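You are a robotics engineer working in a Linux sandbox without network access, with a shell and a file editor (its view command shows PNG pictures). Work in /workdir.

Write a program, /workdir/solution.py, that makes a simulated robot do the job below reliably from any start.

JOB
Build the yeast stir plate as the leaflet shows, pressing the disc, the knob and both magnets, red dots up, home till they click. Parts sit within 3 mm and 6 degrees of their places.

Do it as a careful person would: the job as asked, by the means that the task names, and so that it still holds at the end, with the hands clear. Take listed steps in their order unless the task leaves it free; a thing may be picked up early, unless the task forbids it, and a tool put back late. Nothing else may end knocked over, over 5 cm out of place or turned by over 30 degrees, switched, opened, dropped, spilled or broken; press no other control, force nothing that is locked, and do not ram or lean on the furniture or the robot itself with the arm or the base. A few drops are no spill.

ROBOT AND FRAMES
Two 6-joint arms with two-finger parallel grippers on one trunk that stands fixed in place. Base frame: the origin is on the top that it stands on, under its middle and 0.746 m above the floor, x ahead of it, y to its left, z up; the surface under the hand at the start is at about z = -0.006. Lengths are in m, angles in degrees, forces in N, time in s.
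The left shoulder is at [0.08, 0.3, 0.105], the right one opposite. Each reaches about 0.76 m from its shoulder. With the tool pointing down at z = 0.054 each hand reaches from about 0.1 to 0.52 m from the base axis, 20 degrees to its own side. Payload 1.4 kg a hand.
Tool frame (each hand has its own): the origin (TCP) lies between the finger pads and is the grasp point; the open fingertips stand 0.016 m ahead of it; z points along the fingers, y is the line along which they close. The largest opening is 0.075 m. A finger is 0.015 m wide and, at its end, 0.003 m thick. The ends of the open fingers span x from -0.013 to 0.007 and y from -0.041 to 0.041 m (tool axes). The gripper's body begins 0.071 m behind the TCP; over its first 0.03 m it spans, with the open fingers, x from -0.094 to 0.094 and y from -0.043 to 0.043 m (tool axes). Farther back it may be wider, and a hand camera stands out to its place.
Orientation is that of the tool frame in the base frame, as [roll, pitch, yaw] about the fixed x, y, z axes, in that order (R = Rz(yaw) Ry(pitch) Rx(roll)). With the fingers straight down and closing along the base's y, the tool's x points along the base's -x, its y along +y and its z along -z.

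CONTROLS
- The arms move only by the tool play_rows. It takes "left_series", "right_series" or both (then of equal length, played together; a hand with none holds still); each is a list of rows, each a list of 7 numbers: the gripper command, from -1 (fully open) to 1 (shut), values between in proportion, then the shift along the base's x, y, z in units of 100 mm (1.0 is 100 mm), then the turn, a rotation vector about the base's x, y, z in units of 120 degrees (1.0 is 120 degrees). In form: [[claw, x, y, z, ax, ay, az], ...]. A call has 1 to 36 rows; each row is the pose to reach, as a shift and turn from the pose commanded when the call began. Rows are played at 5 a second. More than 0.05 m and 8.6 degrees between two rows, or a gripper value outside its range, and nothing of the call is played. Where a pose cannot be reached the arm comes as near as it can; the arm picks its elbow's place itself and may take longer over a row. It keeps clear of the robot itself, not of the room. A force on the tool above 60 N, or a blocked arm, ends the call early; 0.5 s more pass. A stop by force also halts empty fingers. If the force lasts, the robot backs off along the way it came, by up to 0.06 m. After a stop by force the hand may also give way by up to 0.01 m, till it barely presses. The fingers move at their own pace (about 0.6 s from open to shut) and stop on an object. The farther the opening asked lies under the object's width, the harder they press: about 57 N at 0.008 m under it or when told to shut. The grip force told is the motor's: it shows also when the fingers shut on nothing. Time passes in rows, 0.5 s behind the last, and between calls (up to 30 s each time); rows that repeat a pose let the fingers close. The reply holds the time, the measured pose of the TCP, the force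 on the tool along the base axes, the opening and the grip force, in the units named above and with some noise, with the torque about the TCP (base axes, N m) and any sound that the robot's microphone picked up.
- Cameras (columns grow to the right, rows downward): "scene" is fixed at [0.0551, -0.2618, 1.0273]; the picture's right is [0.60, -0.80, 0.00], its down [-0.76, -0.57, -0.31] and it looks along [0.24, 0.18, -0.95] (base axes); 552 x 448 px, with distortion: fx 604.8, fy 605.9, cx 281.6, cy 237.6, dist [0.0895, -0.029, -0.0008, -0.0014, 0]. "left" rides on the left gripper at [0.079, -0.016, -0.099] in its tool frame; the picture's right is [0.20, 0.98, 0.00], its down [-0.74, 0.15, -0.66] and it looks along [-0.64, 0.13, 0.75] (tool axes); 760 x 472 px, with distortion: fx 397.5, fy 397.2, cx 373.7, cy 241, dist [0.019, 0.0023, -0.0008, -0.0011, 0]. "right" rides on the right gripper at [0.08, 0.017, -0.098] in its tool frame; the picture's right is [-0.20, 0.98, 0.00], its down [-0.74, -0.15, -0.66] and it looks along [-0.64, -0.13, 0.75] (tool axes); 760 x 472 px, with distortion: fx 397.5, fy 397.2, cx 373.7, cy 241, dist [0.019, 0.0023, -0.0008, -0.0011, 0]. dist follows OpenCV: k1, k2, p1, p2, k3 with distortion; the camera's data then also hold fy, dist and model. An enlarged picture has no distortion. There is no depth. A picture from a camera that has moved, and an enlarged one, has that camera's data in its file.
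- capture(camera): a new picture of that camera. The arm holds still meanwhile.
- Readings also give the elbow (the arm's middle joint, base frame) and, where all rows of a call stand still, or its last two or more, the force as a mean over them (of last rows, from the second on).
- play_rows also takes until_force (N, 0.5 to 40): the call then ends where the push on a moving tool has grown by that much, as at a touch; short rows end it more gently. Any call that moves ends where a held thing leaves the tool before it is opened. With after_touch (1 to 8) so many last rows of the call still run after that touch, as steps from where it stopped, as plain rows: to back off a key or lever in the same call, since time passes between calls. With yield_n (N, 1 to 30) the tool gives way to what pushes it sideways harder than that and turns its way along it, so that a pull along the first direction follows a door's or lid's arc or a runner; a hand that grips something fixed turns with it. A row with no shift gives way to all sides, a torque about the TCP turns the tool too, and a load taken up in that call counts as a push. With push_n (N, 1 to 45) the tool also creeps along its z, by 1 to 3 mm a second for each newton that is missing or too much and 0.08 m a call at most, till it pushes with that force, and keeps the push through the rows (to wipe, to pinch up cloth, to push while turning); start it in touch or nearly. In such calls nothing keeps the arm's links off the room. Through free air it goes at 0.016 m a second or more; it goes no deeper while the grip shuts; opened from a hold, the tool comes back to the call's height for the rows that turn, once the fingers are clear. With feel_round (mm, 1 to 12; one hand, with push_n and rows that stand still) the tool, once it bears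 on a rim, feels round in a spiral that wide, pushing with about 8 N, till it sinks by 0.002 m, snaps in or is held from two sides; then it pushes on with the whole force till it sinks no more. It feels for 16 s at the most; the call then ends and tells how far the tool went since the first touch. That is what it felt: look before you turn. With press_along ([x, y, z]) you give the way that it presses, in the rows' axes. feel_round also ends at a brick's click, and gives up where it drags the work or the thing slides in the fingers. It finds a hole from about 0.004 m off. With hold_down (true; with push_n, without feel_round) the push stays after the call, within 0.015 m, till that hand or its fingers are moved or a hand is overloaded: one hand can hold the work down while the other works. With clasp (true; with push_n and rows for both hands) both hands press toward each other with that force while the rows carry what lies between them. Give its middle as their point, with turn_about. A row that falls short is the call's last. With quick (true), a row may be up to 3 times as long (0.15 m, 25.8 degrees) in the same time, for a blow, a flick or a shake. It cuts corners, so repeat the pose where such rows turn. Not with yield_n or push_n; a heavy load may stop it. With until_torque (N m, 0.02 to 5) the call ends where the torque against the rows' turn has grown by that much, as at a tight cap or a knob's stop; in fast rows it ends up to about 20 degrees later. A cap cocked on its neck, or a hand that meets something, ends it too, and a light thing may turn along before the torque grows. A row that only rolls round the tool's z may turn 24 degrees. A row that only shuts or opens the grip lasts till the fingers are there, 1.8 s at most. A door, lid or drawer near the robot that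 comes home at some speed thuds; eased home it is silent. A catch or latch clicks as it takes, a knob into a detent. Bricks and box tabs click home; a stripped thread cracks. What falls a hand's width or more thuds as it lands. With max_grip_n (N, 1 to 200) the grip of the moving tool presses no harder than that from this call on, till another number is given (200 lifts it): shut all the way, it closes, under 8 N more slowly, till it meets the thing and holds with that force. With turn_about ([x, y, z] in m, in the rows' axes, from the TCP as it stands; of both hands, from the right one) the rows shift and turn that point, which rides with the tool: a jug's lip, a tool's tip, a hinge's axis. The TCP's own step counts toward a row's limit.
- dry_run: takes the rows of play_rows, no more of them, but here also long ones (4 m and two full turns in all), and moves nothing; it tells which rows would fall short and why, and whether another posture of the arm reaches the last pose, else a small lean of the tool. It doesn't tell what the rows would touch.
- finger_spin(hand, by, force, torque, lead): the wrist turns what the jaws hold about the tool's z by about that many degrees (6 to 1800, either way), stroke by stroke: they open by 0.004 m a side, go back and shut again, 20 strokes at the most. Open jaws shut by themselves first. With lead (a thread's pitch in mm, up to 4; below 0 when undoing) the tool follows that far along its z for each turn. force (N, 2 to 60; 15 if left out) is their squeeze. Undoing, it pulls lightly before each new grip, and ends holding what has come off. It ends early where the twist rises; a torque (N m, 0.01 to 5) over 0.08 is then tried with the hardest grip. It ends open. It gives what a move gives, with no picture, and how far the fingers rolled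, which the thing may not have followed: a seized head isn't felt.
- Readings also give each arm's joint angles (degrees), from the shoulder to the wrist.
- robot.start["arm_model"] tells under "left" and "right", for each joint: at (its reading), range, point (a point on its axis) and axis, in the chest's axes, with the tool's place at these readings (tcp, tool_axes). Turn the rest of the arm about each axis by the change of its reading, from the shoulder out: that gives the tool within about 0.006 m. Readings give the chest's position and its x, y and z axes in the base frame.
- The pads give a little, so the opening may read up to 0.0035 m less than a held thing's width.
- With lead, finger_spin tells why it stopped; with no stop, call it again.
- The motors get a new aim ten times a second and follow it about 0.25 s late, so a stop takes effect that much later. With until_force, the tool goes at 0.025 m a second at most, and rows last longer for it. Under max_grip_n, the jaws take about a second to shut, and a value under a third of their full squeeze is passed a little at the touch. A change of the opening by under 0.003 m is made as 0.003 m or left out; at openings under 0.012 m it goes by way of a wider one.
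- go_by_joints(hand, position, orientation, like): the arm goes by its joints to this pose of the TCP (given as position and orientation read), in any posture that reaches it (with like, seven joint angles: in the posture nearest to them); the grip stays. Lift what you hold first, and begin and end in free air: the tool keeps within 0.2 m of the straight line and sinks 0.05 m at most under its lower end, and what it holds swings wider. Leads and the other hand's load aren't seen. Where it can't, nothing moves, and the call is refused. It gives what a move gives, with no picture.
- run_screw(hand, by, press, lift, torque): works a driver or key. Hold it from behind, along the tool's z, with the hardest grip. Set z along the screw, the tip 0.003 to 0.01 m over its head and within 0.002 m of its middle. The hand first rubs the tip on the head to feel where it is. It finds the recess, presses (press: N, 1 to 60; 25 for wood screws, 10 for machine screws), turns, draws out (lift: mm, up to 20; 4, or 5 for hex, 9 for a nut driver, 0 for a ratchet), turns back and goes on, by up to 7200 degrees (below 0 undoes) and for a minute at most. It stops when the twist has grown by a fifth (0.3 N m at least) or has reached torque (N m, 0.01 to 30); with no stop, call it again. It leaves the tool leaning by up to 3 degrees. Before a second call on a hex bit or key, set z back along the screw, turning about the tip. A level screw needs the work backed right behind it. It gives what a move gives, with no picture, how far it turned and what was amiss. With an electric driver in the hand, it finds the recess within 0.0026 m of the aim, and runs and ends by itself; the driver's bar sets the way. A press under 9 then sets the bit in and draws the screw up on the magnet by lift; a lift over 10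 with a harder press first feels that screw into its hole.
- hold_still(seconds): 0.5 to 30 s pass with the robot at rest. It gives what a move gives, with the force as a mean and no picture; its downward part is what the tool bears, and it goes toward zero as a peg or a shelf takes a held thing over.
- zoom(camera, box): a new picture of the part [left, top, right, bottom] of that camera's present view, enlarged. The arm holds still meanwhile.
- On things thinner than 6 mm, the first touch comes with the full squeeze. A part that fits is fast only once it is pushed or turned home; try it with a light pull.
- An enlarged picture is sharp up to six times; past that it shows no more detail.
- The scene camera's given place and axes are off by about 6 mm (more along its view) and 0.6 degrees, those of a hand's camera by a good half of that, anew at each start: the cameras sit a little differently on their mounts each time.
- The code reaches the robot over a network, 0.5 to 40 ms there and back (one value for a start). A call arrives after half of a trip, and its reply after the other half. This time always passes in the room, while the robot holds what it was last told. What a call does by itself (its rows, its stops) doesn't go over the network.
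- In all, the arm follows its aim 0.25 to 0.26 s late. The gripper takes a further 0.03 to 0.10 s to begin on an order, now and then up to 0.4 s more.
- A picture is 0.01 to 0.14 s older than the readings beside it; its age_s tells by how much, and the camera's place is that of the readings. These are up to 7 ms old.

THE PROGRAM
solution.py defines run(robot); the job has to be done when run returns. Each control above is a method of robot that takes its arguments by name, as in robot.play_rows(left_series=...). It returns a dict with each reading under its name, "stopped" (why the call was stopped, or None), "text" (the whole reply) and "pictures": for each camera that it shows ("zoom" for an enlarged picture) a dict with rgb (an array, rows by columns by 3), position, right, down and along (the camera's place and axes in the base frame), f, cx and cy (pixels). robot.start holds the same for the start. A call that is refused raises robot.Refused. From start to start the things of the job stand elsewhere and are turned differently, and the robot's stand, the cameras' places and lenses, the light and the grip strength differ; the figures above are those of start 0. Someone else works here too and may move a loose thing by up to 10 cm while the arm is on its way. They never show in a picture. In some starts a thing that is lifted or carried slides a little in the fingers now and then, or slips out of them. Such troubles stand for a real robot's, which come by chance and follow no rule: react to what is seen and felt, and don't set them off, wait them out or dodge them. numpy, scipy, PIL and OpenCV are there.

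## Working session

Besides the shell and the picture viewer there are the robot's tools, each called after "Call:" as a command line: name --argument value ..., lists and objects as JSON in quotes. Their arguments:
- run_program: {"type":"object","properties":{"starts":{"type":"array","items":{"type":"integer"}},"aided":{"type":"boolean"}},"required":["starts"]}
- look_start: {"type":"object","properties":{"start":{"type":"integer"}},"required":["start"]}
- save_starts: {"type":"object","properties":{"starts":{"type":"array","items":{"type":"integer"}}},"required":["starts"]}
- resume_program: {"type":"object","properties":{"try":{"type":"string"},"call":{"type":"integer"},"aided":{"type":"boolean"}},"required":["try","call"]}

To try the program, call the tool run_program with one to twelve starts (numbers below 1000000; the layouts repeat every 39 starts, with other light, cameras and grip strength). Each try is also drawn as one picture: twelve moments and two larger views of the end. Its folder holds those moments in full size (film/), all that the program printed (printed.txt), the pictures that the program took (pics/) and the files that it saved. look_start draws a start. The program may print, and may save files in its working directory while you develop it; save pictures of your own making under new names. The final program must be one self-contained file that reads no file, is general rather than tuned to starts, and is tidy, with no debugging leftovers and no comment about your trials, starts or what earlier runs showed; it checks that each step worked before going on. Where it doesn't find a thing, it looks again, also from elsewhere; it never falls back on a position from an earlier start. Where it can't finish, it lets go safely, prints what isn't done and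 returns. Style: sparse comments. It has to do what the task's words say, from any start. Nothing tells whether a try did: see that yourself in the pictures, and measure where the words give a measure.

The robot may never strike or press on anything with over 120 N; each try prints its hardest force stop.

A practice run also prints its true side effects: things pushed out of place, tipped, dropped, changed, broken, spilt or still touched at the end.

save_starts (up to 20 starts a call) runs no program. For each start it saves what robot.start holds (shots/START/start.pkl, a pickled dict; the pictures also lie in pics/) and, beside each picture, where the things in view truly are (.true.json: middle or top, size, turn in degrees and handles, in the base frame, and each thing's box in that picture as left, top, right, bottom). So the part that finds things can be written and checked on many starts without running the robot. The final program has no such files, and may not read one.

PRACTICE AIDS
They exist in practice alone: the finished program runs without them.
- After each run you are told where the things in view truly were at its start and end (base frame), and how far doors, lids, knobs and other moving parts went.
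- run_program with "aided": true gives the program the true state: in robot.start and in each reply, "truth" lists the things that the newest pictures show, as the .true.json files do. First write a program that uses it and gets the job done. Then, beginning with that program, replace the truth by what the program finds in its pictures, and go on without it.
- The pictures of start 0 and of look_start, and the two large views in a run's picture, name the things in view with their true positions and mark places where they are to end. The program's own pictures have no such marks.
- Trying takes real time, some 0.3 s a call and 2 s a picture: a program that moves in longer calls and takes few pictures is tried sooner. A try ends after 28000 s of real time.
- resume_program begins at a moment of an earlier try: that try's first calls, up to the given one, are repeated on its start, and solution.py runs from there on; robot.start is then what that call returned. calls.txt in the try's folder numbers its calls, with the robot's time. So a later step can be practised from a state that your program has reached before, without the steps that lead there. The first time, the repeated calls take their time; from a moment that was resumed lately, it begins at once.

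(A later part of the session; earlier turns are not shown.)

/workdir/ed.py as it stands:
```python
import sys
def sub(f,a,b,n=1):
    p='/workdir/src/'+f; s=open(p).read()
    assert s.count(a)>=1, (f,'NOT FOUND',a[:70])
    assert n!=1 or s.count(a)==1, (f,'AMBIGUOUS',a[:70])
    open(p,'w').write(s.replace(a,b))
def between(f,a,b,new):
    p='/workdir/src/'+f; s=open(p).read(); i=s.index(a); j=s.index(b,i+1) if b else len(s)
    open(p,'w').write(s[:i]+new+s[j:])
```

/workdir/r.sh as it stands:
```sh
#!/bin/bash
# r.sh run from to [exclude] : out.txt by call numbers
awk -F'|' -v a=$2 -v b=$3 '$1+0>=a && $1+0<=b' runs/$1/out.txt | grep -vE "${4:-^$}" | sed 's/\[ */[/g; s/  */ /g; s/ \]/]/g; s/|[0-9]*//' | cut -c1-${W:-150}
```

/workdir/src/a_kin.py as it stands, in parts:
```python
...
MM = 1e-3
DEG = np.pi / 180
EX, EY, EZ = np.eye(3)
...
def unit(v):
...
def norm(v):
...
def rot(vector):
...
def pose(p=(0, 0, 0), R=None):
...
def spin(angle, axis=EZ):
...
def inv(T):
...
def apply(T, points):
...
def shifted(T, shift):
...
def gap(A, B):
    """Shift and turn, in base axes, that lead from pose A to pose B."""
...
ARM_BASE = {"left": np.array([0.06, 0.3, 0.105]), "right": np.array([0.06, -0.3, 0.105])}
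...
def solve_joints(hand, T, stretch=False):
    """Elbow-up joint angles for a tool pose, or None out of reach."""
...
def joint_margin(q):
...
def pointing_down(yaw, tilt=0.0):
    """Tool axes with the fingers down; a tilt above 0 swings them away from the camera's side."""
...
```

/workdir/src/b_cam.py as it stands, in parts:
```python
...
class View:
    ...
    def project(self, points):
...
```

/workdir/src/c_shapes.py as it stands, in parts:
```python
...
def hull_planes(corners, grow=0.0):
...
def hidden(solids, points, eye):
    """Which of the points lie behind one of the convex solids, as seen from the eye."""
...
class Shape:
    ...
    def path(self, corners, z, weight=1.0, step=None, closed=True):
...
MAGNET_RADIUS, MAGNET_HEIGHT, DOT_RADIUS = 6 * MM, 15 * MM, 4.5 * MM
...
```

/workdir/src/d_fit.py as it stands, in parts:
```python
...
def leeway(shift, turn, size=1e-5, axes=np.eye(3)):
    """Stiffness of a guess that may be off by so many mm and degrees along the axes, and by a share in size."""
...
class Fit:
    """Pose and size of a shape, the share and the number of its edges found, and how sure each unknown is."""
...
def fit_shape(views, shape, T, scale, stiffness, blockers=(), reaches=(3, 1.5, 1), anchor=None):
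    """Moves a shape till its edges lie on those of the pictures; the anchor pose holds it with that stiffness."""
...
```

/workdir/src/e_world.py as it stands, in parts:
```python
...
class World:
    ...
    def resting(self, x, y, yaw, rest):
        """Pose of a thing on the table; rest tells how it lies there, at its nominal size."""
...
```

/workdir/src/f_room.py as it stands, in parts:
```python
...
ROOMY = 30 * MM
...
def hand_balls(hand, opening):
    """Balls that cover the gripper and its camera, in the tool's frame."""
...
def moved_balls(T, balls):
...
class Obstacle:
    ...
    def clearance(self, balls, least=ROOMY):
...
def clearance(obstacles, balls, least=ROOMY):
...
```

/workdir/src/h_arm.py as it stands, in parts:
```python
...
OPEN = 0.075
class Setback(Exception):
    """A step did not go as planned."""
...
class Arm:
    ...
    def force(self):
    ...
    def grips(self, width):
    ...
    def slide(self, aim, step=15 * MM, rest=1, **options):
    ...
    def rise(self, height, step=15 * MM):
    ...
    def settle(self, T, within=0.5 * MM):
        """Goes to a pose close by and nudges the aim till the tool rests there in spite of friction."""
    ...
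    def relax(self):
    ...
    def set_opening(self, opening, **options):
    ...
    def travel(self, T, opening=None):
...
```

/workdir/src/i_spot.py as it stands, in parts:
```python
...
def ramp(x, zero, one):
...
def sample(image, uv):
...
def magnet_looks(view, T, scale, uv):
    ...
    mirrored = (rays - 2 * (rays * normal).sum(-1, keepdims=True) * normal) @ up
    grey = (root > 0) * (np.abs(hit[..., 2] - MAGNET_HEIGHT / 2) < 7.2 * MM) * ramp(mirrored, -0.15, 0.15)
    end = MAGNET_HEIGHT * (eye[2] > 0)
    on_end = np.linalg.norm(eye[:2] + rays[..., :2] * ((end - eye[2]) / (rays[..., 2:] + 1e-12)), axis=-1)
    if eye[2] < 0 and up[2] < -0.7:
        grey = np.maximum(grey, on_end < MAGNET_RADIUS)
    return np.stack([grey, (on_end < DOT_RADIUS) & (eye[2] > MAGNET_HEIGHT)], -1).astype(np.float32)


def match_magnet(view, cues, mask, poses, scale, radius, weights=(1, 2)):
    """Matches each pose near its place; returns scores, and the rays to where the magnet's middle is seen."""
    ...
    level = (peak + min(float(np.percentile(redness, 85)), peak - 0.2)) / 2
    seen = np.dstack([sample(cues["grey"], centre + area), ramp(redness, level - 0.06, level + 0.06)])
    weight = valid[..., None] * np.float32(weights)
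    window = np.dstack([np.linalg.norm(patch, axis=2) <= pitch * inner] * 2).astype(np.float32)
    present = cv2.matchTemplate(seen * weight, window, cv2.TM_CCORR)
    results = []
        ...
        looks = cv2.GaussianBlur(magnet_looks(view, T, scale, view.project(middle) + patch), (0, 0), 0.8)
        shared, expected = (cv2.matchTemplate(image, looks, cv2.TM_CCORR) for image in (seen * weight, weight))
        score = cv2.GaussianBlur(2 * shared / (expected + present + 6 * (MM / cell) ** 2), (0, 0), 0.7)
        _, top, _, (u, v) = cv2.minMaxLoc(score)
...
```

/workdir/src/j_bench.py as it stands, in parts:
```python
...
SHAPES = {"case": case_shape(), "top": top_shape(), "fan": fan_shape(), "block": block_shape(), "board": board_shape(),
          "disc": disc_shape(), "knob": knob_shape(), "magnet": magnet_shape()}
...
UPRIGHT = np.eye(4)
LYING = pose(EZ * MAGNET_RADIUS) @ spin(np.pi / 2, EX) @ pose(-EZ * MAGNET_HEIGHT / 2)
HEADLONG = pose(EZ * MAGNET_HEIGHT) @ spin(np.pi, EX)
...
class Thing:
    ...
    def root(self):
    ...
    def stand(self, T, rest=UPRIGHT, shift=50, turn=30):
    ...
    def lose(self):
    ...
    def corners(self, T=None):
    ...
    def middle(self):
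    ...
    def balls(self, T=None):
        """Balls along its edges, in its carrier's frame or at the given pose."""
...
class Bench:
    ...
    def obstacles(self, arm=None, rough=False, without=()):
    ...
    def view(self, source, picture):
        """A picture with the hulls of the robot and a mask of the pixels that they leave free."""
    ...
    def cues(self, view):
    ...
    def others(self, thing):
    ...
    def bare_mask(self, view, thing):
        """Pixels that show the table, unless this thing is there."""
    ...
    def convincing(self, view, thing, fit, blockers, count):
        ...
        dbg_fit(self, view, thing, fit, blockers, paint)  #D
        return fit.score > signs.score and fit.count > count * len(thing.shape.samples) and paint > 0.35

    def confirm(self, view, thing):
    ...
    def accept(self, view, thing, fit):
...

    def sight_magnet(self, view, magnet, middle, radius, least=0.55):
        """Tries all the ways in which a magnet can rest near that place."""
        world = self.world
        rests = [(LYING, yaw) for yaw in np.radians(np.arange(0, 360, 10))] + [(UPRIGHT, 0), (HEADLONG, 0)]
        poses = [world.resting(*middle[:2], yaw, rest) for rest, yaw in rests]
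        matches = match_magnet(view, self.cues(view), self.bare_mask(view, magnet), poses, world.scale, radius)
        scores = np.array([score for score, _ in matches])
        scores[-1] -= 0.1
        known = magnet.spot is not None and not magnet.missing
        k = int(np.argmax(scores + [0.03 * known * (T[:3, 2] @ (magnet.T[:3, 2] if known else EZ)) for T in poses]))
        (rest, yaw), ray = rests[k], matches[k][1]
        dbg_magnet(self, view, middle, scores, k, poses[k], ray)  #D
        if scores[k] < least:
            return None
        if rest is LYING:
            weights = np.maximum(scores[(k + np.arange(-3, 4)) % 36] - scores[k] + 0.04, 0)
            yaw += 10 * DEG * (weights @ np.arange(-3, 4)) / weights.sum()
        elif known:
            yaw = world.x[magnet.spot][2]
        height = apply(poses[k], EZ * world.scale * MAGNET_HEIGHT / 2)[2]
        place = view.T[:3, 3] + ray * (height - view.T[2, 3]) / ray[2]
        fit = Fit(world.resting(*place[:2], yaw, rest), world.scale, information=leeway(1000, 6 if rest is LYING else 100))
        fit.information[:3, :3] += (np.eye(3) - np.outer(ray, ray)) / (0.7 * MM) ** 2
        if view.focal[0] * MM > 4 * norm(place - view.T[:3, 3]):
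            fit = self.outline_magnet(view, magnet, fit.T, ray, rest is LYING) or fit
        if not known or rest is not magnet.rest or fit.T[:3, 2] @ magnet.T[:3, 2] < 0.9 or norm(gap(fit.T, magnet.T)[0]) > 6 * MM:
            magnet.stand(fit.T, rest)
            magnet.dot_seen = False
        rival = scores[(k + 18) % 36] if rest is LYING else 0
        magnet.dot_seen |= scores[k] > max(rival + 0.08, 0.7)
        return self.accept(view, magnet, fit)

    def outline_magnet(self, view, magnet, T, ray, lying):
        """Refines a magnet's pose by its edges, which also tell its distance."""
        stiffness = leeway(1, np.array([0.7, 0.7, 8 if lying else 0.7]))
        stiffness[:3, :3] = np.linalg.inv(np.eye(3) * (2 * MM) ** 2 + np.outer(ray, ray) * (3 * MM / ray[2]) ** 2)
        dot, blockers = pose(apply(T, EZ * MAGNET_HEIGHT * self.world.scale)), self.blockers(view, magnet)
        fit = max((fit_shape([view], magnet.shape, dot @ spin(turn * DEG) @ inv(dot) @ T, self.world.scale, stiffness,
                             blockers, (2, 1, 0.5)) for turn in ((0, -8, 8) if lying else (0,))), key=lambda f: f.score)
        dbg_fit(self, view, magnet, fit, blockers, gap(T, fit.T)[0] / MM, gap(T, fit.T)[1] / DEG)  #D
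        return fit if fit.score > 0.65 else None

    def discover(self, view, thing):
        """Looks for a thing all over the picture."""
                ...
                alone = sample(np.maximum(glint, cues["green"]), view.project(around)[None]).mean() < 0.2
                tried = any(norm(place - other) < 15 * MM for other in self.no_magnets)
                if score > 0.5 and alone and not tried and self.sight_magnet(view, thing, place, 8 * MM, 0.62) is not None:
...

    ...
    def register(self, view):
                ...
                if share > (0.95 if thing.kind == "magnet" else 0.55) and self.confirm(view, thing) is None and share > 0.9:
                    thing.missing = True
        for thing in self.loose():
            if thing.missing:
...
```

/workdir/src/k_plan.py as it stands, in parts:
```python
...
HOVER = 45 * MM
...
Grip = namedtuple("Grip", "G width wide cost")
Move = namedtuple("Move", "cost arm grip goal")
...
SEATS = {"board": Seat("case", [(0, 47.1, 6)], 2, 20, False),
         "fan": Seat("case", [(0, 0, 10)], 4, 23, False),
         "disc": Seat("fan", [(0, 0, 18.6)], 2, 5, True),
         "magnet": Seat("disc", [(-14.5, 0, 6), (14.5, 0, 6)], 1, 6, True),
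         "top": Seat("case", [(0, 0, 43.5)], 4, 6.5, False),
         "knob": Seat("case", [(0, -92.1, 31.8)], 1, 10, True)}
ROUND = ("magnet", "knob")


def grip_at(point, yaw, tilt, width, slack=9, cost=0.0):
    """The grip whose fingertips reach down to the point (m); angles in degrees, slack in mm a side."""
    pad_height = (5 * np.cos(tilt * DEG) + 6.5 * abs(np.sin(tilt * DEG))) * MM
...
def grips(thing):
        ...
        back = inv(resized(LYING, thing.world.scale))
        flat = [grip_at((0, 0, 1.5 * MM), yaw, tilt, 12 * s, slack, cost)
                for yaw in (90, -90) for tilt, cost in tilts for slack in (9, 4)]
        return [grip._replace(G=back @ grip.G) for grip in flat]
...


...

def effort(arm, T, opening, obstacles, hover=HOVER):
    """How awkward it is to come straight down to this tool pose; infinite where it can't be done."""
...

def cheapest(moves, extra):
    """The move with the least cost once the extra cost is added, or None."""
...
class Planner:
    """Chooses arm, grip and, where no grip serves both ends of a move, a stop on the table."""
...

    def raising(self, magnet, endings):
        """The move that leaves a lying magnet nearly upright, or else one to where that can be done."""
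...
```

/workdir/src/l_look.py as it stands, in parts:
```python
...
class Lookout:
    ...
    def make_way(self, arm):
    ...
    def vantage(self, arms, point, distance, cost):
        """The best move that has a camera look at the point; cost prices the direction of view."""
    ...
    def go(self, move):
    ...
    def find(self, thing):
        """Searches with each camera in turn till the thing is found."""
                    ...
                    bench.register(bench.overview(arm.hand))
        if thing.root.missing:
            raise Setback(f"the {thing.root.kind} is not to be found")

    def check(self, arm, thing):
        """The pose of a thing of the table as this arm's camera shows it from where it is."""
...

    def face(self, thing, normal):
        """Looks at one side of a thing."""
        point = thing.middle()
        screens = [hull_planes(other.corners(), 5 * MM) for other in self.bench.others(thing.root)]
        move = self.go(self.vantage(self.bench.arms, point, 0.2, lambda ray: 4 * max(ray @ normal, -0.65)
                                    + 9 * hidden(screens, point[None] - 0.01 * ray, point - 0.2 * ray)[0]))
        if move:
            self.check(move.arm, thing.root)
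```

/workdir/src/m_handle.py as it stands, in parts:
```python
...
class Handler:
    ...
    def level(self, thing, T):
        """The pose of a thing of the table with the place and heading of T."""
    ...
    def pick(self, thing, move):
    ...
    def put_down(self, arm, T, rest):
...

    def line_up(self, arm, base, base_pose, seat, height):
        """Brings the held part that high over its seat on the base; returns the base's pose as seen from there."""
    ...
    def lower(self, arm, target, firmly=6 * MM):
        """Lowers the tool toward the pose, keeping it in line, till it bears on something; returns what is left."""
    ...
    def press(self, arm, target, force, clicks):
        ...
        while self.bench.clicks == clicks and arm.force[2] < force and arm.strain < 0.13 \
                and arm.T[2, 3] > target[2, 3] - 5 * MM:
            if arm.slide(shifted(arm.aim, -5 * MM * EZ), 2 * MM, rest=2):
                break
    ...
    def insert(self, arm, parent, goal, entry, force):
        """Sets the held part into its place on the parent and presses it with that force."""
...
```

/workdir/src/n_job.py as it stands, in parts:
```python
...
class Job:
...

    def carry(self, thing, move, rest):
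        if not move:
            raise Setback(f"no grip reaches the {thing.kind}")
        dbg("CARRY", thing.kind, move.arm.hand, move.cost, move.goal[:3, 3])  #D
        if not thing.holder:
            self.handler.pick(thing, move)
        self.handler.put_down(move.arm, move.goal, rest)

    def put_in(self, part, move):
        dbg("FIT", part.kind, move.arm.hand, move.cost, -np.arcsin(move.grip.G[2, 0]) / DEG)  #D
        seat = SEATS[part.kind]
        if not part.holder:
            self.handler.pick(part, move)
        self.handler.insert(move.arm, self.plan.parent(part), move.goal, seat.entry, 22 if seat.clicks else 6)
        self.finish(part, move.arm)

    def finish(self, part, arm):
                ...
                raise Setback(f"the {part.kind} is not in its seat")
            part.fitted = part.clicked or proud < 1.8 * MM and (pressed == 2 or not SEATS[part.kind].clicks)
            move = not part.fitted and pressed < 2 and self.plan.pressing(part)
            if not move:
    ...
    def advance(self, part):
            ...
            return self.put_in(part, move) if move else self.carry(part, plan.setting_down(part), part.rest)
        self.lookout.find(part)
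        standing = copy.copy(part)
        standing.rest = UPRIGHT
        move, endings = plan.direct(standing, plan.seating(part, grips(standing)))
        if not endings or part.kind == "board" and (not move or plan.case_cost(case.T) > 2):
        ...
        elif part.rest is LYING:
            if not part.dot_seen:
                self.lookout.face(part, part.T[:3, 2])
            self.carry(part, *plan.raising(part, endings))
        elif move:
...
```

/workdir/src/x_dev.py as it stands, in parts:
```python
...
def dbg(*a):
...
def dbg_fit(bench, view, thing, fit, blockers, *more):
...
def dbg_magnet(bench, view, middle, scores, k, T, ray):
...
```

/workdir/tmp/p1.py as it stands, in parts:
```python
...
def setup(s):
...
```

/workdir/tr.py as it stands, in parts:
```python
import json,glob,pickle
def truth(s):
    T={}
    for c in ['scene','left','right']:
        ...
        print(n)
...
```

```bash
cd /workdir
python - <<'E'
from ed import *
# magnets
sub('i_spot.py','''    if eye[2] < 0 and up[2] < -0.7:
        grey = np.maximum(grey, on_end < MAGNET_RADIUS)
    return np.stack([grey, (on_end < DOT_RADIUS) & (eye[2] > MAGNET_HEIGHT)], -1).astype(np.float32)
''','''    dot = (on_end < DOT_RADIUS) & (eye[2] > MAGNET_HEIGHT)
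    if abs(up[2]) > 0.7:
        grey = np.maximum(grey, (on_end < MAGNET_RADIUS) & ~dot)
    return np.stack([grey, dot], -1).astype(np.float32)
''')
sub('i_spot.py','''    grey = (root > 0) * (np.abs(hit[..., 2] - MAGNET_HEIGHT / 2) < 7.2 * MM) * ramp(mirrored, -0.15, 0.15)
''','''    grey = (root > 0) * (np.abs(hit[..., 2] - MAGNET_HEIGHT / 2) < 7.2 * MM) * np.maximum(ramp(mirrored, -0.15, 0.15), 0.3)
''')
sub('i_spot.py','''    seen = np.dstack([sample(cues["grey"], centre + area), ramp(redness, level - 0.06, level + 0.06)])
''','''    red = ramp(redness, level - 0.06, level + 0.06)
    seen = np.dstack([sample(cues["grey"], centre + area) * (1 - red), red])
''')
sub('i_spot.py','''    present = cv2.matchTemplate(seen * weight, window, cv2.TM_CCORR)''','''    present = cv2.matchTemplate(seen * seen * weight, window, cv2.TM_CCORR)''')
sub('i_spot.py','''        shared, expected = (cv2.matchTemplate(image, looks, cv2.TM_CCORR) for image in (seen * weight, weight))
''','''        shared = cv2.matchTemplate(seen * weight, looks, cv2.TM_CCORR)
        expected = cv2.matchTemplate(weight, looks * looks, cv2.TM_CCORR)
''')
between('j_bench.py','    def sight_magnet','    def discover','''    def sight_magnet(self, view, magnet, middle, radius, least=0.55):
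        """Tries all the ways in which a magnet can rest near that place."""
        world, known = self.world, not magnet.missing
        rests = [(LYING, yaw) for yaw in np.radians(np.arange(0, 360, 10))]
        rests += [(rest, world.x[magnet.spot][2] if known else 0) for rest in (UPRIGHT, HEADLONG)]
        poses = [world.resting(*middle[:2], yaw, rest) for rest, yaw in rests]
        scores, rays = map(np.array, zip(*match_magnet(view, self.cues(view), self.bare_mask(view, magnet), poses,
                                                       world.scale, radius)))
        scores[-1] -= 0.1
        if known:
            scores += [0.03 * T[:3, 2] @ magnet.T[:3, 2] for T in poses]

        def by_colour(k):
            centre = apply(poses[k], EZ * world.scale * MAGNET_HEIGHT / 2)
            information = leeway(1000, 8 if k < 36 else 100)
            information[:3, :3] += (np.eye(3) - np.outer(rays[k], rays[k])) / (0.7 * MM) ** 2
            place = view.T[:3, 3] + rays[k] * (centre[2] - view.T[2, 3]) / rays[k][2]
            return Fit(shifted(poses[k], place - centre), world.scale, information=information)

        k, lying = int(scores.argmax()), int(scores[:36].argmax())
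        fit = by_colour(k)
        dbg_magnet(self, view, middle, scores, k, poses[k], rays[k])  #D
        if view.focal[0] * MM > 3.5 * norm(middle - view.T[:3, 3]):
            outlines = [(self.outline_magnet(view, magnet, by_colour(j).T, rays[j]), j)
                        for j in (lying, (lying + 18) % 36, 36, 37) if scores[j] > max(scores[k] - 0.2, 0.35)]
            fit, k = max([pair for pair in outlines if pair[0].score > 0.72], default=(fit, k),
                         key=lambda pair: pair[0].score + scores[pair[1]] / 2)
        if scores[k] < least and not fit.score:
            return None
        if not known or fit.T[:3, 2] @ magnet.T[:3, 2] < 0.9 or norm(gap(fit.T, magnet.T)[0]) > 7 * MM:
            magnet.stand(fit.T, rests[k][0])
            magnet.dot_seen = False
        magnet.dot_seen |= fit.score > 0 and self.shows_dot(view, fit.T)
        return self.accept(view, magnet, fit)

    def outline_magnet(self, view, magnet, T, ray):
        """Refines a magnet's pose by its edges, which also tell its distance."""
        turns = (0, -9, 9) if abs(T[2, 2]) < 0.5 else (0,)
        stiffness = leeway(1, np.array([0.7, 0.7, 1 + turns[-1]]))
        stiffness[:3, :3] = np.linalg.inv(np.eye(3) * (2 * MM) ** 2 + np.outer(ray, ray) * (3 * MM / ray[2]) ** 2)
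        pivot, blockers = pose(apply(T, 10 * MM * EZ)), self.blockers(view, magnet)
        fit = max((fit_shape([view], magnet.shape, pivot @ spin(turn * DEG) @ inv(pivot) @ T, self.world.scale, stiffness,
                             blockers, (2, 1, 0.5)) for turn in turns), key=lambda f: f.score)
        dbg_fit(self, view, magnet, fit, blockers, gap(T, fit.T)[0] / MM, gap(T, fit.T)[1] / DEG)  #D
        return fit

    def shows_dot(self, view, T):
        dot = apply(T, SHAPES["magnet"].paint * self.world.scale)
        facing = unit(view.T[:3, 3] - dot[0]) @ T[:3, 2]
        return bool(facing > 0.15 and sample(self.cues(view)["redness"], view.project(dot)[None]).mean() > 0.4)

''')
sub('j_bench.py','''        return fit.score > signs.score and fit.count > count * len(thing.shape.samples) and paint > 0.35
''','''        needed = signs.score if paint > 0.35 else signs.score + (0.2 if thing.missing else 0.12)
        return fit.score > needed and fit.count > count * len(thing.shape.samples)
''')
sub('j_bench.py','for other in self.no_magnets)','for other in self.no_magnets)')
sub('j_bench.py','tried = any(norm(place - other) < 15 * MM','tried = any(norm(place - other) < 20 * MM')
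sub('m_handle.py','''and arm.T[2, 3] > target[2, 3] - 5 * MM:
            if arm.slide(shifted(arm.aim, -5 * MM * EZ), 2 * MM, rest=2):''','''and arm.T[2, 3] > target[2, 3] - (3 + force / 4) * MM:
            step = np.append(np.clip(0.3 * arm.force[:2], -2, 2), -5) * MM
            if arm.slide(shifted(arm.aim, step), 2 * MM, rest=2):''')
# drag
sub('k_plan.py','''def effort(''','''def fingertip_at(hand, point, slope, roll):
    """Tool pose that sets the shut fingertips on the point, with the fingers sloping away from the arm's foot."""
    outward = point - ARM_BASE[hand]
    R = pointing_down(np.arctan2(outward[1], outward[0]), slope * DEG) @ rot(EZ * roll * DEG)
    tips = moved_balls(pose(R=R), hand_balls(hand, 0)[hand_balls(hand, 0)[:, 2] > 15 * MM])[:, :3]
    return pose(point - tips[tips[:, 2] < tips[:, 2].min() + MM].mean(0), R)


def effort(''')
sub('k_plan.py','''ROUND = ("magnet", "knob")
''','''ROUND = ("magnet", "knob")

# where a fingertip drags a part: so many mm ahead of its middle, and so high
DRAGS = {"top": (45, 8.8), "fan": (9, 17.5), "disc": (0, 12), "knob": (-3, 19), "magnet": (0, 12)}
''')
sub('k_plan.py','''    def raising(self''','''    def dragging(self, part):
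        """The stroke of the fingertips that slides a part toward easy reach; its goal is the shift."""
        T, here, moves = part.T, part.middle(), []
        obstacles, (lead, height) = self.bench.obstacles(without=[part]), np.array(DRAGS[part.kind]) * MM * self.world.scale

        def awkward(point):
            return 30 * min(max(abs(norm((point - base)[:2]) - 0.33) - 0.1, 0) for base in ARM_BASE.values())

        for heading in np.radians(np.arange(0, 360, 15)):
            way, room = rot(EZ * heading) @ EX, ROOMY
            touch = np.array([*here[:2], self.world.table + height]) + lead * way
            for length in np.arange(1, 7) * 0.02:
                room = clearance(obstacles, part.balls(shifted(T, length * way)), room)
                cost = awkward(here + length * way)
                if room > 5 * MM and length > 0.03 and cost <= max(awkward(here) - 0.5, 0):
                    moves += [Move(cost + ramp(room, ROOMY, 0) + 3 * length + slope / 40 + self.jitter * self.random.random(),
                                   arm, (touch, slope, roll), length * way) for arm in self.bench.arms
                              for slope in (0, 20, 40, 50, 60, 68, 74) for roll in (0, -45, 45, -90, 90)]

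        def stroke(move):
            start = fingertip_at(move.arm.hand, *move.grip)
            cost = effort(move.arm, start, 0, obstacles, 25 * MM)
            return cost + (effort(move.arm, shifted(start, move.goal), 0, obstacles) if np.isfinite(cost) else 0)

        move = cheapest([move for move in moves if norm(here - ARM_BASE[move.arm.hand]) < 0.85], stroke)
        return move and move._replace(grip=Grip(inv(T) @ fingertip_at(move.arm.hand, *move.grip), 0, 0, 0))

    def raising(self''')
sub('k_plan.py','''        flat = [grip_at((0, 0, 1.5 * MM), yaw, tilt, 12 * s, slack, cost)
                for yaw in (90, -90) for tilt, cost in tilts for slack in (9, 4)]''','''        flat = [grip_at((0, 0, 1.5 * MM), yaw, tilt, (12 if yaw % 180 else 15) * s, slack, cost)
                for yaw in range(0, 360, 90) for tilt, cost in tilts for slack in (9, 4)]''')
sub('m_handle.py','''    def line_up(''','''    def drag(self, thing, move):
        arm = move.arm
        self.lookout.make_way(arm)
        arm.travel(shifted(thing.T @ move.grip.G, 25 * MM * EZ), OPEN)
        planned, seen = thing.T, self.level(thing, self.lookout.check(arm, thing))
        if norm(gap(planned, seen)[0]) > 20 * MM:
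            raise Replan
        target = shifted(planned @ move.grip.G, gap(planned, seen)[0])
        arm.set_opening(0)
        arm.settle(shifted(target, 6 * MM * EZ), 1.5 * MM)
        self.lower(arm, target, 12 * MM)
        start = arm.T
        arm.slide(shifted(arm.aim, move.goal - 4 * MM * EZ), 5 * MM)
        dbg("  dragged", gap(start, arm.T)[0] / MM, arm.force)  #D
        thing.stand(shifted(seen, gap(start, arm.T)[0]), thing.rest, 8, 15)
        arm.relax()
        arm.rise(HOVER)
        arm.set_opening(OPEN)
        self.lookout.check(arm, thing)

    def line_up(''')
between('n_job.py','    def carry','    def put_in','''    def carry(self, thing, move, rest):
        if not move:
            return self.drag(thing)
        dbg("CARRY", thing.kind, move.arm.hand, move.cost, move.goal[:3, 3])  #D
        if not thing.holder:
            self.handler.pick(thing, move)
        return self.handler.put_down(move.arm, move.goal, rest)

    def drag(self, thing):
        move = thing.kind in DRAGS and not thing.carrier and self.plan.dragging(thing)
        if not move:
            raise Setback(f"no grip reaches the {thing.kind}")
        dbg("DRAG", thing.kind, move.arm.hand, move.cost, move.goal)  #D
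        self.handler.drag(thing, move)

''')
sub('n_job.py','''            part.fitted = part.clicked or proud < 1.8 * MM and (pressed == 2 or not SEATS[part.kind].clicks)
''','''            part.fitted = part.clicked or proud < (2.2 + 0.7 * pressed) * MM and (pressed == 2 or not SEATS[part.kind].clicks)
''')
sub('n_job.py','''        self.lookout.find(part)
''','''        self.lookout.find(part)
        if part.kind == "magnet" and not part.dot_seen:
            self.lookout.find_dot(part)
''')
sub('n_job.py','''            if not part.dot_seen:
                self.lookout.face(part, part.T[:3, 2])
''','')
between('l_look.py','    def face(',None,'''    def face(self, thing, normal):
        """Looks at one side of a thing."""
        point = thing.middle()
        screens = [hull_planes(other.corners(), 5 * MM) for other in self.bench.others(thing.root)]
        move = self.go(self.vantage(self.bench.arms, point, 0.2, lambda ray: 4 * max(ray @ normal, -0.65)
                                    + 9 * hidden(screens, point[None] - 0.01 * ray, point - 0.2 * ray)[0]))
        if move:
            self.check(move.arm, thing.root)

    def find_dot(self, magnet):
        """Makes sure by its red dot that this is a magnet, and which way it lies."""
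        place, end = magnet.middle(), magnet.T[:3, 2]
        for normal in (end, -end):
            self.face(magnet, normal if abs(end[2]) < 0.5 else magnet.T[:3, 2] + EZ)
            if magnet.dot_seen or magnet.rest is HEADLONG:
                return
        self.bench.no_magnets.append(place)
        magnet.lose()
        raise Setback("no red dot is to be seen")
''')
sub('l_look.py','''        thing.missing = True
        bench.register''','''        if thing.kind == "magnet" and not thing.dot_seen:
            bench.no_magnets.append(thing.middle())
        thing.missing = True
        bench.register''')
sub('l_look.py','''        if thing.root.missing:
            raise''','''        if thing.root.missing:
            bench.no_magnets.clear()
            raise''')
E
./build.sh dev; cat > tmp/p2.py <<'E'
import sys; sys.path.insert(0,'/workdir');sys.path.insert(0,'/workdir/tmp')
from p1 import *
for s,k in ((6,'knob'),(6,'top'),(8,'fan'),(13,'top'),(18,'top'),(18,'knob'),(2,'m0'),(2,'m1')):
    B=setup(s);P=Planner(B);t=getattr(B,k) if len(k)>2 else B.magnets[int(k[1])]
    if k=='knob': B.top.lose()
    t0=time.time();m=P.dragging(t)
    print(s,k,m and (m.arm.hand,m.cost,m.goal,np.arccos(-(t.T@m.grip.G)[2,2])/DEG,solve_joints(m.arm.hand,t.T@m.grip.G)/DEG),time.time()-t0)
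E
export OMP_NUM_THREADS=1 OPENBLAS_NUM_THREADS=1; python tmp/p2.py; python tmp/p1.py 2 8
```

```text
2420 solution.py
6 knob ('right', np.float64(7.886580214500428), array([-0.12, -0.03,  0.  ]), np.float64(59.99999999999999), array([  9.28,  77.49, -58.59,  11.18,  -3.86,  87.77])) 0.1714925765991211
6 top ('left', np.float64(3.737557220458984), array([-0.1 ,  0.03,  0.  ]), np.float64(19.999999999999993), array([-23.99,  50.74, -29.91,  49.25,   1.74, -85.2 ])) 0.09061670303344727
8 fan ('left', np.float64(2.8588529682159423), array([-0.1 ,  0.06,  0.  ]), np.float64(19.999999999999993), array([ 18.31,  54.34, -39.87,  55.6 ,   1.7 , -85.31])) 0.10307765007019043
13 top ('right', np.float64(6.666260528564453), array([-0.07, -0.07,  0.  ]), np.float64(40.00000000000001), array([ 16.9 ,  60.44, -39.44,  29.1 ,  -3.  ,  86.42])) 0.16813158988952637
18 top ('right', np.float64(4.549943313598632), array([-0.1 , -0.06,  0.  ]), np.float64(40.00000000000004), array([ 17.48,  53.03, -32.18,  29.15,   0.  ,  -0.  ])) 0.10443711280822754
18 knob ('left', np.float64(7.357331202030182), array([-0.08,  0.08,  0.  ]), np.float64(50.00000000000005), array([-16.78,  72.68, -58.27,  25.67,   3.36, -87.17])) 0.3120863437652588
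2 m0 ('left', np.float64(1.7269261360168457), array([ 0.05, -0.09,  0.  ]), np.float64(0.0), array([-48.99, -24.42,  57.46,  56.95,   0.  , -32.8 ])) 0.4357306957244873
2 m1 ('left', np.float64(0.12), array([0.04, 0.  , 0.  ]), np.float64(0.0), array([-17.61,  12.6 ,  24.66,  52.74,   0.  ,  -0.  ])) 0.15811967849731445
2  boa:l1.9 fan:r0.7 dis:l1.0 mag:mvl1.6,upl1.4,l1.2 mag:upl1.8,l1.2 top:r0.0 kno:r0.3 8
8  boa:noCASE,FAIL fan:FAIL dis:l1.0 mag:mvl1.8,upr2.2,l1.2 mag:mvl0.9,upl1.7,l1.2 top:l0.3 kno:l0.6 21
```

```bash
cd /workdir && cat > tmp/p3.py <<'E'
import sys; sys.path.insert(0,'/workdir');sys.path.insert(0,'/workdir/tmp')
from p1 import *
B=setup(8);P=Planner(B)
print(B.leaflet,[(t.kind,t.middle()[:2]) for t in B.things if t.on_table])
obs=B.obstacles(without=[B.board])
for g in grips(B.board):
  for a in B.arms:
    T=B.board.T@g.G;q=solve_joints(a.hand,T)
    if joint_margin(q)>-0.1:
        print(a.hand,round(-np.arcsin(g.G[2,0])/DEG),q/DEG,effort(a,T,g.wide,obs),[(i,round(a.room(q,g.wide,[o])/MM)) for i,o in enumerate(obs) if a.room(q,g.wide,[o])<0.002], joint_margin(solve_joints(a.hand,shifted(T,HOVER*EZ)))/DEG)
E
export OMP_NUM_THREADS=1 OPENBLAS_NUM_THREADS=1; python tmp/p3.py
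```

```text
[ 0.5  -0.03 -2.5   0.42] [('case', array([0.44, 0.36])), ('top', array([0.22, 0.17])), ('fan', array([0.62, 0.43])), ('block', array([0.61, 0.17])), ('board', array([0.61, 0.17])), ('disc', array([0.44, 0.11])), ('knob', array([0.39, 0.18])), ('magnet', array([0.57, 0.23])), ('magnet', array([0.53, 0.19]))]
left 35 [-16.5   47.45 -29.85  41.83 -17.95 -27.55] 0.0 [] 33.259824252674875
left 44 [-18.15  40.21 -13.15  24.32 -22.95 -26.01] 0.0 [] 53.363015385982344
```

Call:
run_program --starts '[2,6,13,18]' --aided true

```text
start 2: the program ran to its end; ended at 657 s after 541 calls; force stops 0; side effects: none; picture: runs/026_start2/film.png
truly, at the start (base frame, m): stir plate case middle [0.228, -0.035, 0.018], turned 138.0 degrees; speed board middle [0.409, 0.071, 0.017], turned -87.0 degrees; fan middle [0.427, -0.13, 0.005], turned 1.0 degrees; stir plate top middle [0.197, -0.263, 0.004], turned -174.0 degrees; magnet disc middle [0.183, 0.168, 0.0], turned 77.0 degrees; magnet middle [0.115, 0.2, 0.0], turned -170.0 degrees; magnet middle [0.312, 0.22, 0.0], turned -87.0 degrees; speed knob middle [0.399, -0.285, 0.003], turned 144.0 degrees; slotted block middle [0.409, 0.071, 0.002], turned -87.0 degrees; leaflet middle [0.64, 0.009, 0.122], turned -90.0 degrees
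truly, at the end (base frame, m): stir plate case middle [0.228, -0.035, 0.018], turned 138.0 degrees; speed board middle [0.182, -0.085, 0.017], turned -42.0 degrees; fan middle [0.211, -0.053, 0.015], turned -42.0 degrees; stir plate top middle [0.197, -0.263, 0.004], turned -174.0 degrees; magnet disc middle [0.211, -0.053, 0.027], turned 138.0 degrees; magnet middle [0.115, 0.2, 0.0], turned -170.0 degrees; magnet middle [0.201, -0.044, 0.034], turned 83.0 degrees; speed knob middle [0.399, -0.285, 0.003], turned 144.0 degrees; slotted block middle [0.409, 0.07, 0.002], turned -87.0 degrees

start 6: the program ran to its end; ended at 457 s after 338 calls; force stops 0; side effects: none; picture: runs/026_start6/film.png
truly, at the start (base frame, m): stir plate case middle [0.452, -0.162, 0.014], turned 152.0 degrees; speed board middle [0.374, 0.064, 0.014], turned -43.0 degrees; fan middle [0.173, 0.022, 0.002], turned -131.0 degrees; stir plate top middle [0.59, 0.017, 0.0], turned 98.0 degrees; magnet disc middle [0.287, -0.029, -0.004], turned 35.0 degrees; magnet middle [0.243, 0.12, -0.004], turned 143.0 degrees; magnet middle [0.314, -0.094, -0.004], turned 87.0 degrees; speed knob middle [0.784, -0.123, 0.0], turned -27.0 degrees; leaflet middle [0.51, 0.273, 0.118], turned -22.0 degrees; slotted block middle [0.374, 0.064, -0.002], turned -43.0 degrees
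truly, at the end (base frame, m): stir plate case middle [0.452, -0.162, 0.014], turned 152.0 degrees; speed board middle [0.419, -0.222, 0.014], turned -28.0 degrees; fan middle [0.441, -0.184, 0.011], turned -118.0 degrees; stir plate top middle [0.59, 0.017, 0.0], turned 98.0 degrees; magnet disc middle [0.441, -0.184, 0.023], turned 152.0 degrees; magnet middle [0.243, 0.108, -0.002], turned 112.0 degrees; magnet middle [0.314, -0.094, -0.004], turned 87.0 degrees; speed knob middle [0.784, -0.123, 0.0], turned -27.0 degrees; leaflet middle [0.51, 0.273, 0.118], turned -22.0 degrees; slotted block middle [0.374, 0.063, -0.002], turned -43.0 degrees; dried wort tub middle [-0.128, 0.451, 0.065], turned -11.0 degrees

start 13: the program crashed; ended at 338 s after 283 calls; force stops 0; side effects: sp magnet1 is still touched; picture: runs/026_start13/film.png
truly, at the start (base frame, m): stir plate case middle [0.421, -0.159, 0.021], turned 108.0 degrees; speed board middle [0.33, -0.011, 0.02], turned -3.0 degrees; fan middle [0.132, -0.063, 0.008], turned 18.0 degrees; stir plate top middle [0.705, -0.027, 0.006], turned 137.0 degrees; magnet disc middle [0.248, -0.193, 0.003], turned 142.0 degrees; magnet middle [0.238, 0.127, 0.002], turned 70.0 degrees; magnet middle [0.42, 0.049, 0.002], turned 117.0 degrees; speed knob middle [0.521, -0.036, 0.006], turned 100.0 degrees; leaflet middle [0.59, 0.277, 0.134], turned -7.0 degrees; slotted block middle [0.33, -0.011, 0.004], turned -3.0 degrees
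truly, at the end (base frame, m): stir plate case middle [0.421, -0.159, 0.021], turned 108.0 degrees; speed board middle [0.356, -0.18, 0.02], turned 108.0 degrees; fan middle [0.4, -0.166, 0.017], turned 18.0 degrees; stir plate top middle [0.705, -0.027, 0.006], turned 137.0 degrees; magnet disc middle [0.4, -0.166, 0.029], turned 108.0 degrees; magnet middle [0.238, 0.127, 0.002], turned 70.0 degrees; magnet middle [0.373, 0.066, 0.05], turned 33.0 degrees; speed knob middle [0.521, -0.036, 0.006], turned 100.0 degrees; slotted block middle [0.33, -0.012, 0.004], turned -3.0 degrees; leaflet middle [0.589, 0.278, 0.134], turned -7.0 degrees
Traceback (most recent call last):
  File "solution.py", line 2324, in work
    self.advance(part)
    ~~~~~~~~~~~~^^^^^^
  File "solution.py", line 2305, in advance
    self.carry(part, *plan.raising(part, endings))
    ~~~~~~~~~~^^^^^^^^^^^^^^^^^^^^^^^^^^^^^^^^^^^^
  File "solution.py", line 2258, in carry
    return self.handler.put_down(move.arm, move.goal, rest)
           ~~~~~~~~~~~~~~~~~~~~~^^^^^^^^^^^^^^^^^^^^^^^^^^^
  File "solution.py", line 2107, in put_down
    arm.settle(shifted(target, 6 * MM * EZ), 2 * MM)
    ~~~~~~~~~~^^^^^^^^^^^^^^^^^^^^^^^^^^^^^^^^^^^^^^
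  File "solution.py", line 1027, in settle
    raise Setback("the hand does not get to its place")
<run_path>.Setback: the hand does not get to its place

During handling of the above exception, another exception occurred:

Traceback (most recent call last):
  File "solution.py", line 2417, in run
    try: _run(Spy(robot))
         ~~~~^^^^^^^^^^^^
  File "solution.py", line 2339, in run
    Job(robot).work()
    ~~~~~~~~~~~~~~~^^
  File "solution.py", line 2329, in work
    self.recover()
    ~~~~~~~~~~~~^^
  File "solution.py", line 2317, in recover
    self.lookout.survey()
    ~~~~~~~~~~~~~~~~~~~^^
  File "solution.py", line 1943, in survey
    arm.park()
    ~~~~~~~~^^
  File "solution.py", line 1101, in park
    self.travel(chain(self.hand, q)[0])
    ~~~~~~~~~~~^^^^^^^^^^^^^^^^^^^^^^^^
  File "solution.py", line 1089, in travel
    if self.play([blend(self.aim, aims[1], 0.5)] + aims[1:]):
       ~~~~~~~~~^^^^^^^^^^^^^^^^^^^^^^^^^^^^^^^^^^^^^^^^^^^^
  File "solution.py", line 996, in play
    reply = self.bench.take(self.bench.robot.play_rows(**{self.hand + "_series": rows}, **options))
                            ~~~~~~~~~~~~~~~~~~~~~~~~~~^^^^^^^^^^^^^^^^^^^^^^^^^^^^^^^^^^^^^^^^^^^^
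  File "solution.py", line 2409, in call
    out = getattr(s.r, name)(**kw); DBG["calls"] += 1
Refused: row 1 steps farther than a row can; nothing moved

start 18: the program ran to its end; ended at 585 s after 409 calls; force stops 0; side effects: none; picture: runs/026_start18/film.png
truly, at the start (base frame, m): stir plate case middle [0.489, 0.08, 0.02], turned 10.0 degrees; speed board middle [0.342, 0.041, 0.019], turned -16.0 degrees; fan middle [0.31, -0.095, 0.006], turned -117.0 degrees; stir plate top middle [0.68, -0.094, 0.004], turned 77.0 degrees; magnet disc middle [0.225, 0.118, 0.0], turned -31.0 degrees; magnet middle [0.471, -0.059, 0.0], turned 7.0 degrees; magnet middle [0.215, -0.12, 0.0], turned 106.0 degrees; speed knob middle [0.727, 0.043, 0.003], turned -145.0 degrees; slotted block middle [0.342, 0.041, 0.002], turned -16.0 degrees; leaflet middle [0.576, 0.346, 0.117], turned 1.0 degrees
truly, at the end (base frame, m): stir plate case middle [0.295, 0.219, 0.02], turned 31.0 degrees; speed board middle [0.255, 0.283, 0.019], turned 31.0 degrees; fan middle [0.281, 0.24, 0.016], turned -149.0 degrees; stir plate top middle [0.68, -0.094, 0.004], turned 77.0 degrees; magnet disc middle [0.281, 0.24, 0.029], turned 31.0 degrees; magnet middle [0.268, 0.232, 0.037], turned -65.0 degrees; magnet middle [0.215, -0.12, 0.0], turned 106.0 degrees; speed knob middle [0.727, 0.043, 0.003], turned -145.0 degrees; slotted block middle [0.342, 0.041, 0.002], turned -16.0 degrees; leaflet middle [0.576, 0.346, 0.117], turned 1.0 degrees
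```

```bash
cd /workdir && ./s.sh 026
```

```text
== runs/026_start13
36:board-r; ok; 106:fan-r; ok; 154:disc-r; ok; 211:carry magnet-l; 249:carry magnet-r; 252:REPLAN; 258:carry magnet-r; 278:TEXT ['right hand out of reach, approached as far as the arm can: row 10 (row 10: the arm would meet the other; 280:TEXT ['right hand out of reach, approached as far as the arm can: row 1 (row 1: the arm would meet the other a; 280:SETBACK the hand does not get to its place
== runs/026_start18
36:carry case-l; 41:SETBACK the case is not where it was; 53:carry case-l; 82:board-l; ok; 147:fan-l; ok; 198:disc-l; ok; 251:carry magnet-r; 280:magnet-l; ok; 340:carry magnet-l; 342:REPLAN; 348:carry magnet-l; 350:REPLAN; 356:carry magnet-l; 358:REPLAN; 364:carry magnet-l; 366:REPLAN; 372:carry magnet-l; 374:REPLAN; 380:carry magnet-l; 382:REPLAN; 388:carry magnet-l; 390:REPLAN; 396:carry magnet-l; 398:REPLAN; 409:END cpu 73.056
== runs/026_start2
36:board-l; ok; 98:fan-r; ok; 165:disc-l; 170:REPLAN the disc is not where it was; 170:disc-l; ok; 218:carry magnet-l; 248:magnet-l; ok; 300:SETBACK the magnet is not where it was; 329:SETBACK no red dot is to be seen; 366:SETBACK the magnet is not to be found; 386:SETBACK the magnet is not where it was; 424:SETBACK the magnet is not to be found; 437:TEXT ['right hand out of reach, approached as far as the arm can: row 36 (row 36: the arm would meet the other; 444:SETBACK the magnet is not where it was; 482:SETBACK the magnet is not to be found; 519:SETBACK the magnet is not to be found; 541:END cpu 104.534
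== runs/026_start6
35:board-r; ok; 103:fan-r; ok; 160:disc-r; ok; 208:carry magnet-l; 210:REPLAN; 212:TEXT ['right hand out of reach, approached as far as the arm can: row 26 (row 26: the arm would meet the other; 216:carry magnet-l; 218:REPLAN; 220:TEXT ['right hand out of reach, approached as far as the arm can: row 26 (row 26: the arm would meet the other; 224:carry magnet-l; 229:REPLAN; 231:TEXT ['right hand out of reach, approached as far as the arm can: row 26 (row 26: the arm would meet the other; 235:carry magnet-l; 240:REPLAN; 242:TEXT ['right hand out of reach, approached as far as the arm can: row 26 (row 26: the arm would meet the other; 246:carry magnet-l; 273:magnet-r; 275:TEXT ['right hand out of reach, approached as far as the arm can: row 27 (row 27: the arm would meet the other; 278:TEXT ['right hand out of reach, approached as far as the arm can: row 1 (row 1: the arm would meet the other a; 278:SETBACK the hand does not get to its place; 281:TEXT ['left hand out of reach, approached as far as the arm can: row 5 (row 5: the arm would meet the other ar; 282:TEXT ['right hand out of reach, approached as far as the arm can: row 1 (row 1: joint 4 at its end (1 is at th; 291:magnet-r; 292:TEXT ['left hand out of reach, approached as far as the arm can: row 3 (row 3: the arm would meet
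```

```bash
cd /workdir && ./r.sh 026_start18 336 350 "fit f... [^m]|state|register"; echo; ./r.sh 026_start18 36 41; echo;  ./r.sh 026_start2 292 329 "fit f... [^m]|state|register"; W=300 ./r.sh 026_start13 278 280; ls runs/026_start13/film runs/026_start6/film
```

```text
338 SEATED magnet [0.05 -0.04 -0.22] [-0.08 0.05 0.01] True
338 TRUTH magnet(-15.7,-1.1 z34.4 yaw-96 tilt0)
338 fit f124 magnet 0.99 n108 1.0
340 magnet f125 [0.22 -0.12] k 11 0.96 rival 0.59 lying 0.96 up 0.56
340 fit f126 magnet 0.96 n132 [1.24 2.57 1.61] [0.06 -0.19 -2.36]
340 transfer magnet 4 25 0.503
340 CARRY magnet left 2.458 [0.24 -0.08 -0.]
342 magnet f127 [0.22 -0.12] k 11 0.97 rival 0.90 lying 0.97 up 0.25
342 fit f128 magnet 0.79 n52 [-0.38 0.05 2.85] [-0.04 0.12 -2.97]
342 fit f129 magnet 0.84 n96 [-0.17 -0.8 2.98] [-0.09 0.28 -3.22]
342 pick magnet [-15.19 -5.29 2.69] [0. -0. 179.18]
342 REPLAN 
345 magnet f130 [0.22 -0.12] k 10 0.74 rival 0.65 lying 0.74 up 0.30
345 fit f131 magnet 0.85 n69 [0.99 -1.27 -0.27] [-0.09 0.33 7.29]
345 fit f132 magnet 0.75 n102 [0.73 0.89 -0.18] [-0.15 0.63 7.39]
345 fit f133 magnet 0.59 n47 [0.32 1.04 -0.43] [0.65 0.42 0.]
348 magnet f134 [0.22 -0.11] k 11 0.96 rival 0.59 lying 0.96 up 0.56
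348 fit f135 magnet 0.96 n132 [1.03 2.37 1.44] [0.06 -0.18 -2.3]
348 transfer magnet 4 25 0.522
348 CARRY magnet left 2.456 [0.24 -0.09 -0.]
350 magnet f136 [0.22 -0.12] k 11 0.97 rival 0.90 lying 0.97 up 0.25
350 fit f137 magnet 0.77 n51 [-0.4 0.04 2.62] [-0.04 0.13 -2.74]
350 fit f138 magnet 0.85 n97 [-0.16 -0.73 2.6] [-0.13 0.34 -3.09]
350 pick magnet [-14.28 -4.54 2.39] [-0. -0. 179.41]
350 REPLAN 

36 fingers right 0.862 [0.35 0.23 -0.51]
36 transfer case 20 25 0.887
36 CARRY case left 3.789 [0.26 0.28 -0.01]
39 fit f047 case 0.17 n60 0.443
40 fit f048 case 0.15 n51 0.464
41 register left
41 fit f049 fan 0.79 n239 1.0
41 fit f050 block 0.76 n198 1.0
41 fit f051 knob 0.83 n70 0.685
41 magnet f052 [0.47 -0.05] k 33 0.82 rival 0.61 lying 0.82 up 0.36
41 fit f053 case 0.82 n232 1.0
41 fit f054 case 0.58 n90 0.944
41 fit f055 case 0.39 n51 0.0
41 state s=1.048 z=-7.1 case?(-62,-32,-0) top(5,13,1) fan(5,6,1) block(3,7,2) board(3,7,-178) disc(0,5,1) knob(1,14,0) magnet(6,9,-37) magnet(5,4,-2)
41 SETBACK the case is not where it was

295 SEATED magnet [-0.02 -0.18 0.02] [0.12 -0.07 0.] True
295 TRUTH magnet(14.9,1.3 z35.0 yaw-55 tilt0)
295 fit f096 magnet 0.95 n107 1.0
298 magnet f097 [0.1 0.2] k 0 0.03 rival -0.03 lying 0.03 up 0.00
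299 magnet f098 [0.1 0.2] k 0 0.03 rival -0.03 lying 0.03 up 0.00
300 SETBACK the magnet is not where it was
324 magnet f107 [0.53 0.22] k 9 0.76 rival 0.50 lying 0.76 up 0.37
326 magnet f108 [0.52 0.22] k 14 0.55 rival 0.51 lying 0.55 up 0.20
326 fit f109 magnet 0.20 n15 [-0.52 -0.15 0.18] [0.02 -0.02 2.95]
326 fit f110 magnet 0.25 n29 [-1.01 0.17 -0.15] [-0.03 0.02 2.19]
326 fit f111 magnet 0.20 n9 [0.84 0.35 0.34] [-0.02 -0.03 0.]
327 magnet f112 [0.52 0.22] k 14 0.55 rival 0.51 lying 0.55 up 0.20
327 fit f113 magnet 0.12 n9 [-0.71 0.47 -0.17] [0.03 -0.03 -2.64]
327 fit f114 magnet 0.14 n16 [-1.16 0.45 0.44] [0. -0. 3.3]
327 fit f115 magnet 0.17 n7 [0.93 0.49 0.11] [-0.01 -0.01 -0.]
329 magnet f116 [0.54 0.22] k 16 0.69 rival 0.62 lying 0.69 up 0.33
329 fit f117 magnet 0.50 n41 [2.75 -0.72 -0.03] [-0.08 0.02 13.52]
329 fit f118 magnet 0.26 n29 [-1.78 0.35 0.98] [0.03 -0.01 9.61]
329 fit f119 magnet 0.31 n24 [-0.35 0.17 -0.16] [-0.24 -0.12 -0.]
329 SETBACK no red dot is to be seen
278 TEXT ['right hand out of reach, approached as far as the arm can: row 10 (row 10: the arm would meet the other arm; short by 0.003 m and 3.0 degrees)']
279 held f099 magnet 0.98 n83 [0.12 0.17 0.11] [0.01 0.25 -0.2]
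280 TEXT ['right hand out of reach, approached as far as the arm can: row 1 (row 1: the arm would meet the other arm; short by 0.005 m and 0.0 degrees)']
280 SETBACK the hand does not get to its place
runs/026_start13/film:
00_0s.png
01_19s.png
02_40s.png
03_67s.png
04_87s.png
05_108s.png
06_127s.png
07_161s.png
08_189s.png
09_237s.png
10_277s.png
11_338s.png

runs/026_start6/film:
00_0s.png
01_26s.png
02_56s.png
03_73s.png
04_95s.png
05_119s.png
06_151s.png
07_188s.png
08_241s.png
09_290s.png
10_367s.png
11_457s.png
```

```bash
cd /workdir && python mont.py tmp/m2.jpg 2 0.9 runs/026_start13/film/11_338s.png runs/026_start6/film/10_367s.png; python mont.py tmp/m.jpg 5 0.65 runs/026_start18/f{128,129,047,053,054}_* runs/026_start2/f{097,107,108,116}_*; grep -E "magnet f" runs/026_start2/out.txt | head -12 | cut -c1-120;  grep -E "state" runs/026_start18/out.txt | head -10 | cut -c1-60
```

```text
14|12   magnet f007 [0.31 0.22] k 27 0.92 rival 0.84 lying 0.92 up 0.31
14|12   magnet f008 [0.12 0.2 ] k 19 0.94 rival 0.85 lying 0.94 up 0.28
28|49   magnet f023 [0.3  0.22] k 27 0.89 rival 0.79 lying 0.89 up 0.34
28|49   magnet f024 [0.1 0.2] k 20 0.94 rival 0.49 lying 0.94 up 0.35
32|62   magnet f030 [0.3  0.23] k 27 0.96 rival 0.91 lying 0.96 up 0.36
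32|62   magnet f031 [0.1 0.2] k 20 0.03 rival -0.03 lying 0.03 up 0.00
34|68   magnet f034 [0.3  0.23] k 23 0.92 rival 0.64 lying 0.92 up 0.36
170|210   magnet f064 [0.1 0.2] k 0 0.89 rival 0.89 lying 0.89 up 0.29
218|258   magnet f074 [0.3  0.22] k 27 0.93 rival 0.68 lying 0.93 up 0.53
220|263   magnet f076 [0.3  0.23] k 27 0.95 rival 0.41 lying 0.95 up 0.34
223|266   magnet f078 [0.3  0.23] k 27 0.95 rival 0.31 lying 0.95 up 0.31
248|292   magnet f082 [0.29 0.22] k 36 0.96 rival 0.19 lying 0.21 up 0.96
14|12   state s=1.048 z=-4.3 case(6,1,-0) top(4,-2,-1) fan(4
17|23   state s=1.050 z=-7.1 case(-2,-0,-0) top(-2,-2,-1) fa
19|28   state s=1.049 z=-6.9 case(-2,0,-0) top(-3,-2,-1) fan
21|33   state s=1.049 z=-7.3 case(-1,-1,-0) top(-2,-2,-1) fa
23|36   state s=1.046 z=-7.3 case(-3,0,-0) top(-4,-1,-1) fan
28|47   state s=1.047 z=-7.8 case(1,2,0) top(1,2,-0) fan(1,2
30|51   state s=1.048 z=-8.7 case(4,6,1) top(6,7,0) fan(5,4,
32|58   state s=1.049 z=-9.1 case(5,6,1) top(7,7,0) fan(6,4,
34|63   state s=1.051 z=-10.1 case(6,7,1) top(9,8,0) fan(8,4
41|75   state s=1.048 z=-7.1 case?(-62,-32,-0) top(5,13,1) f
```

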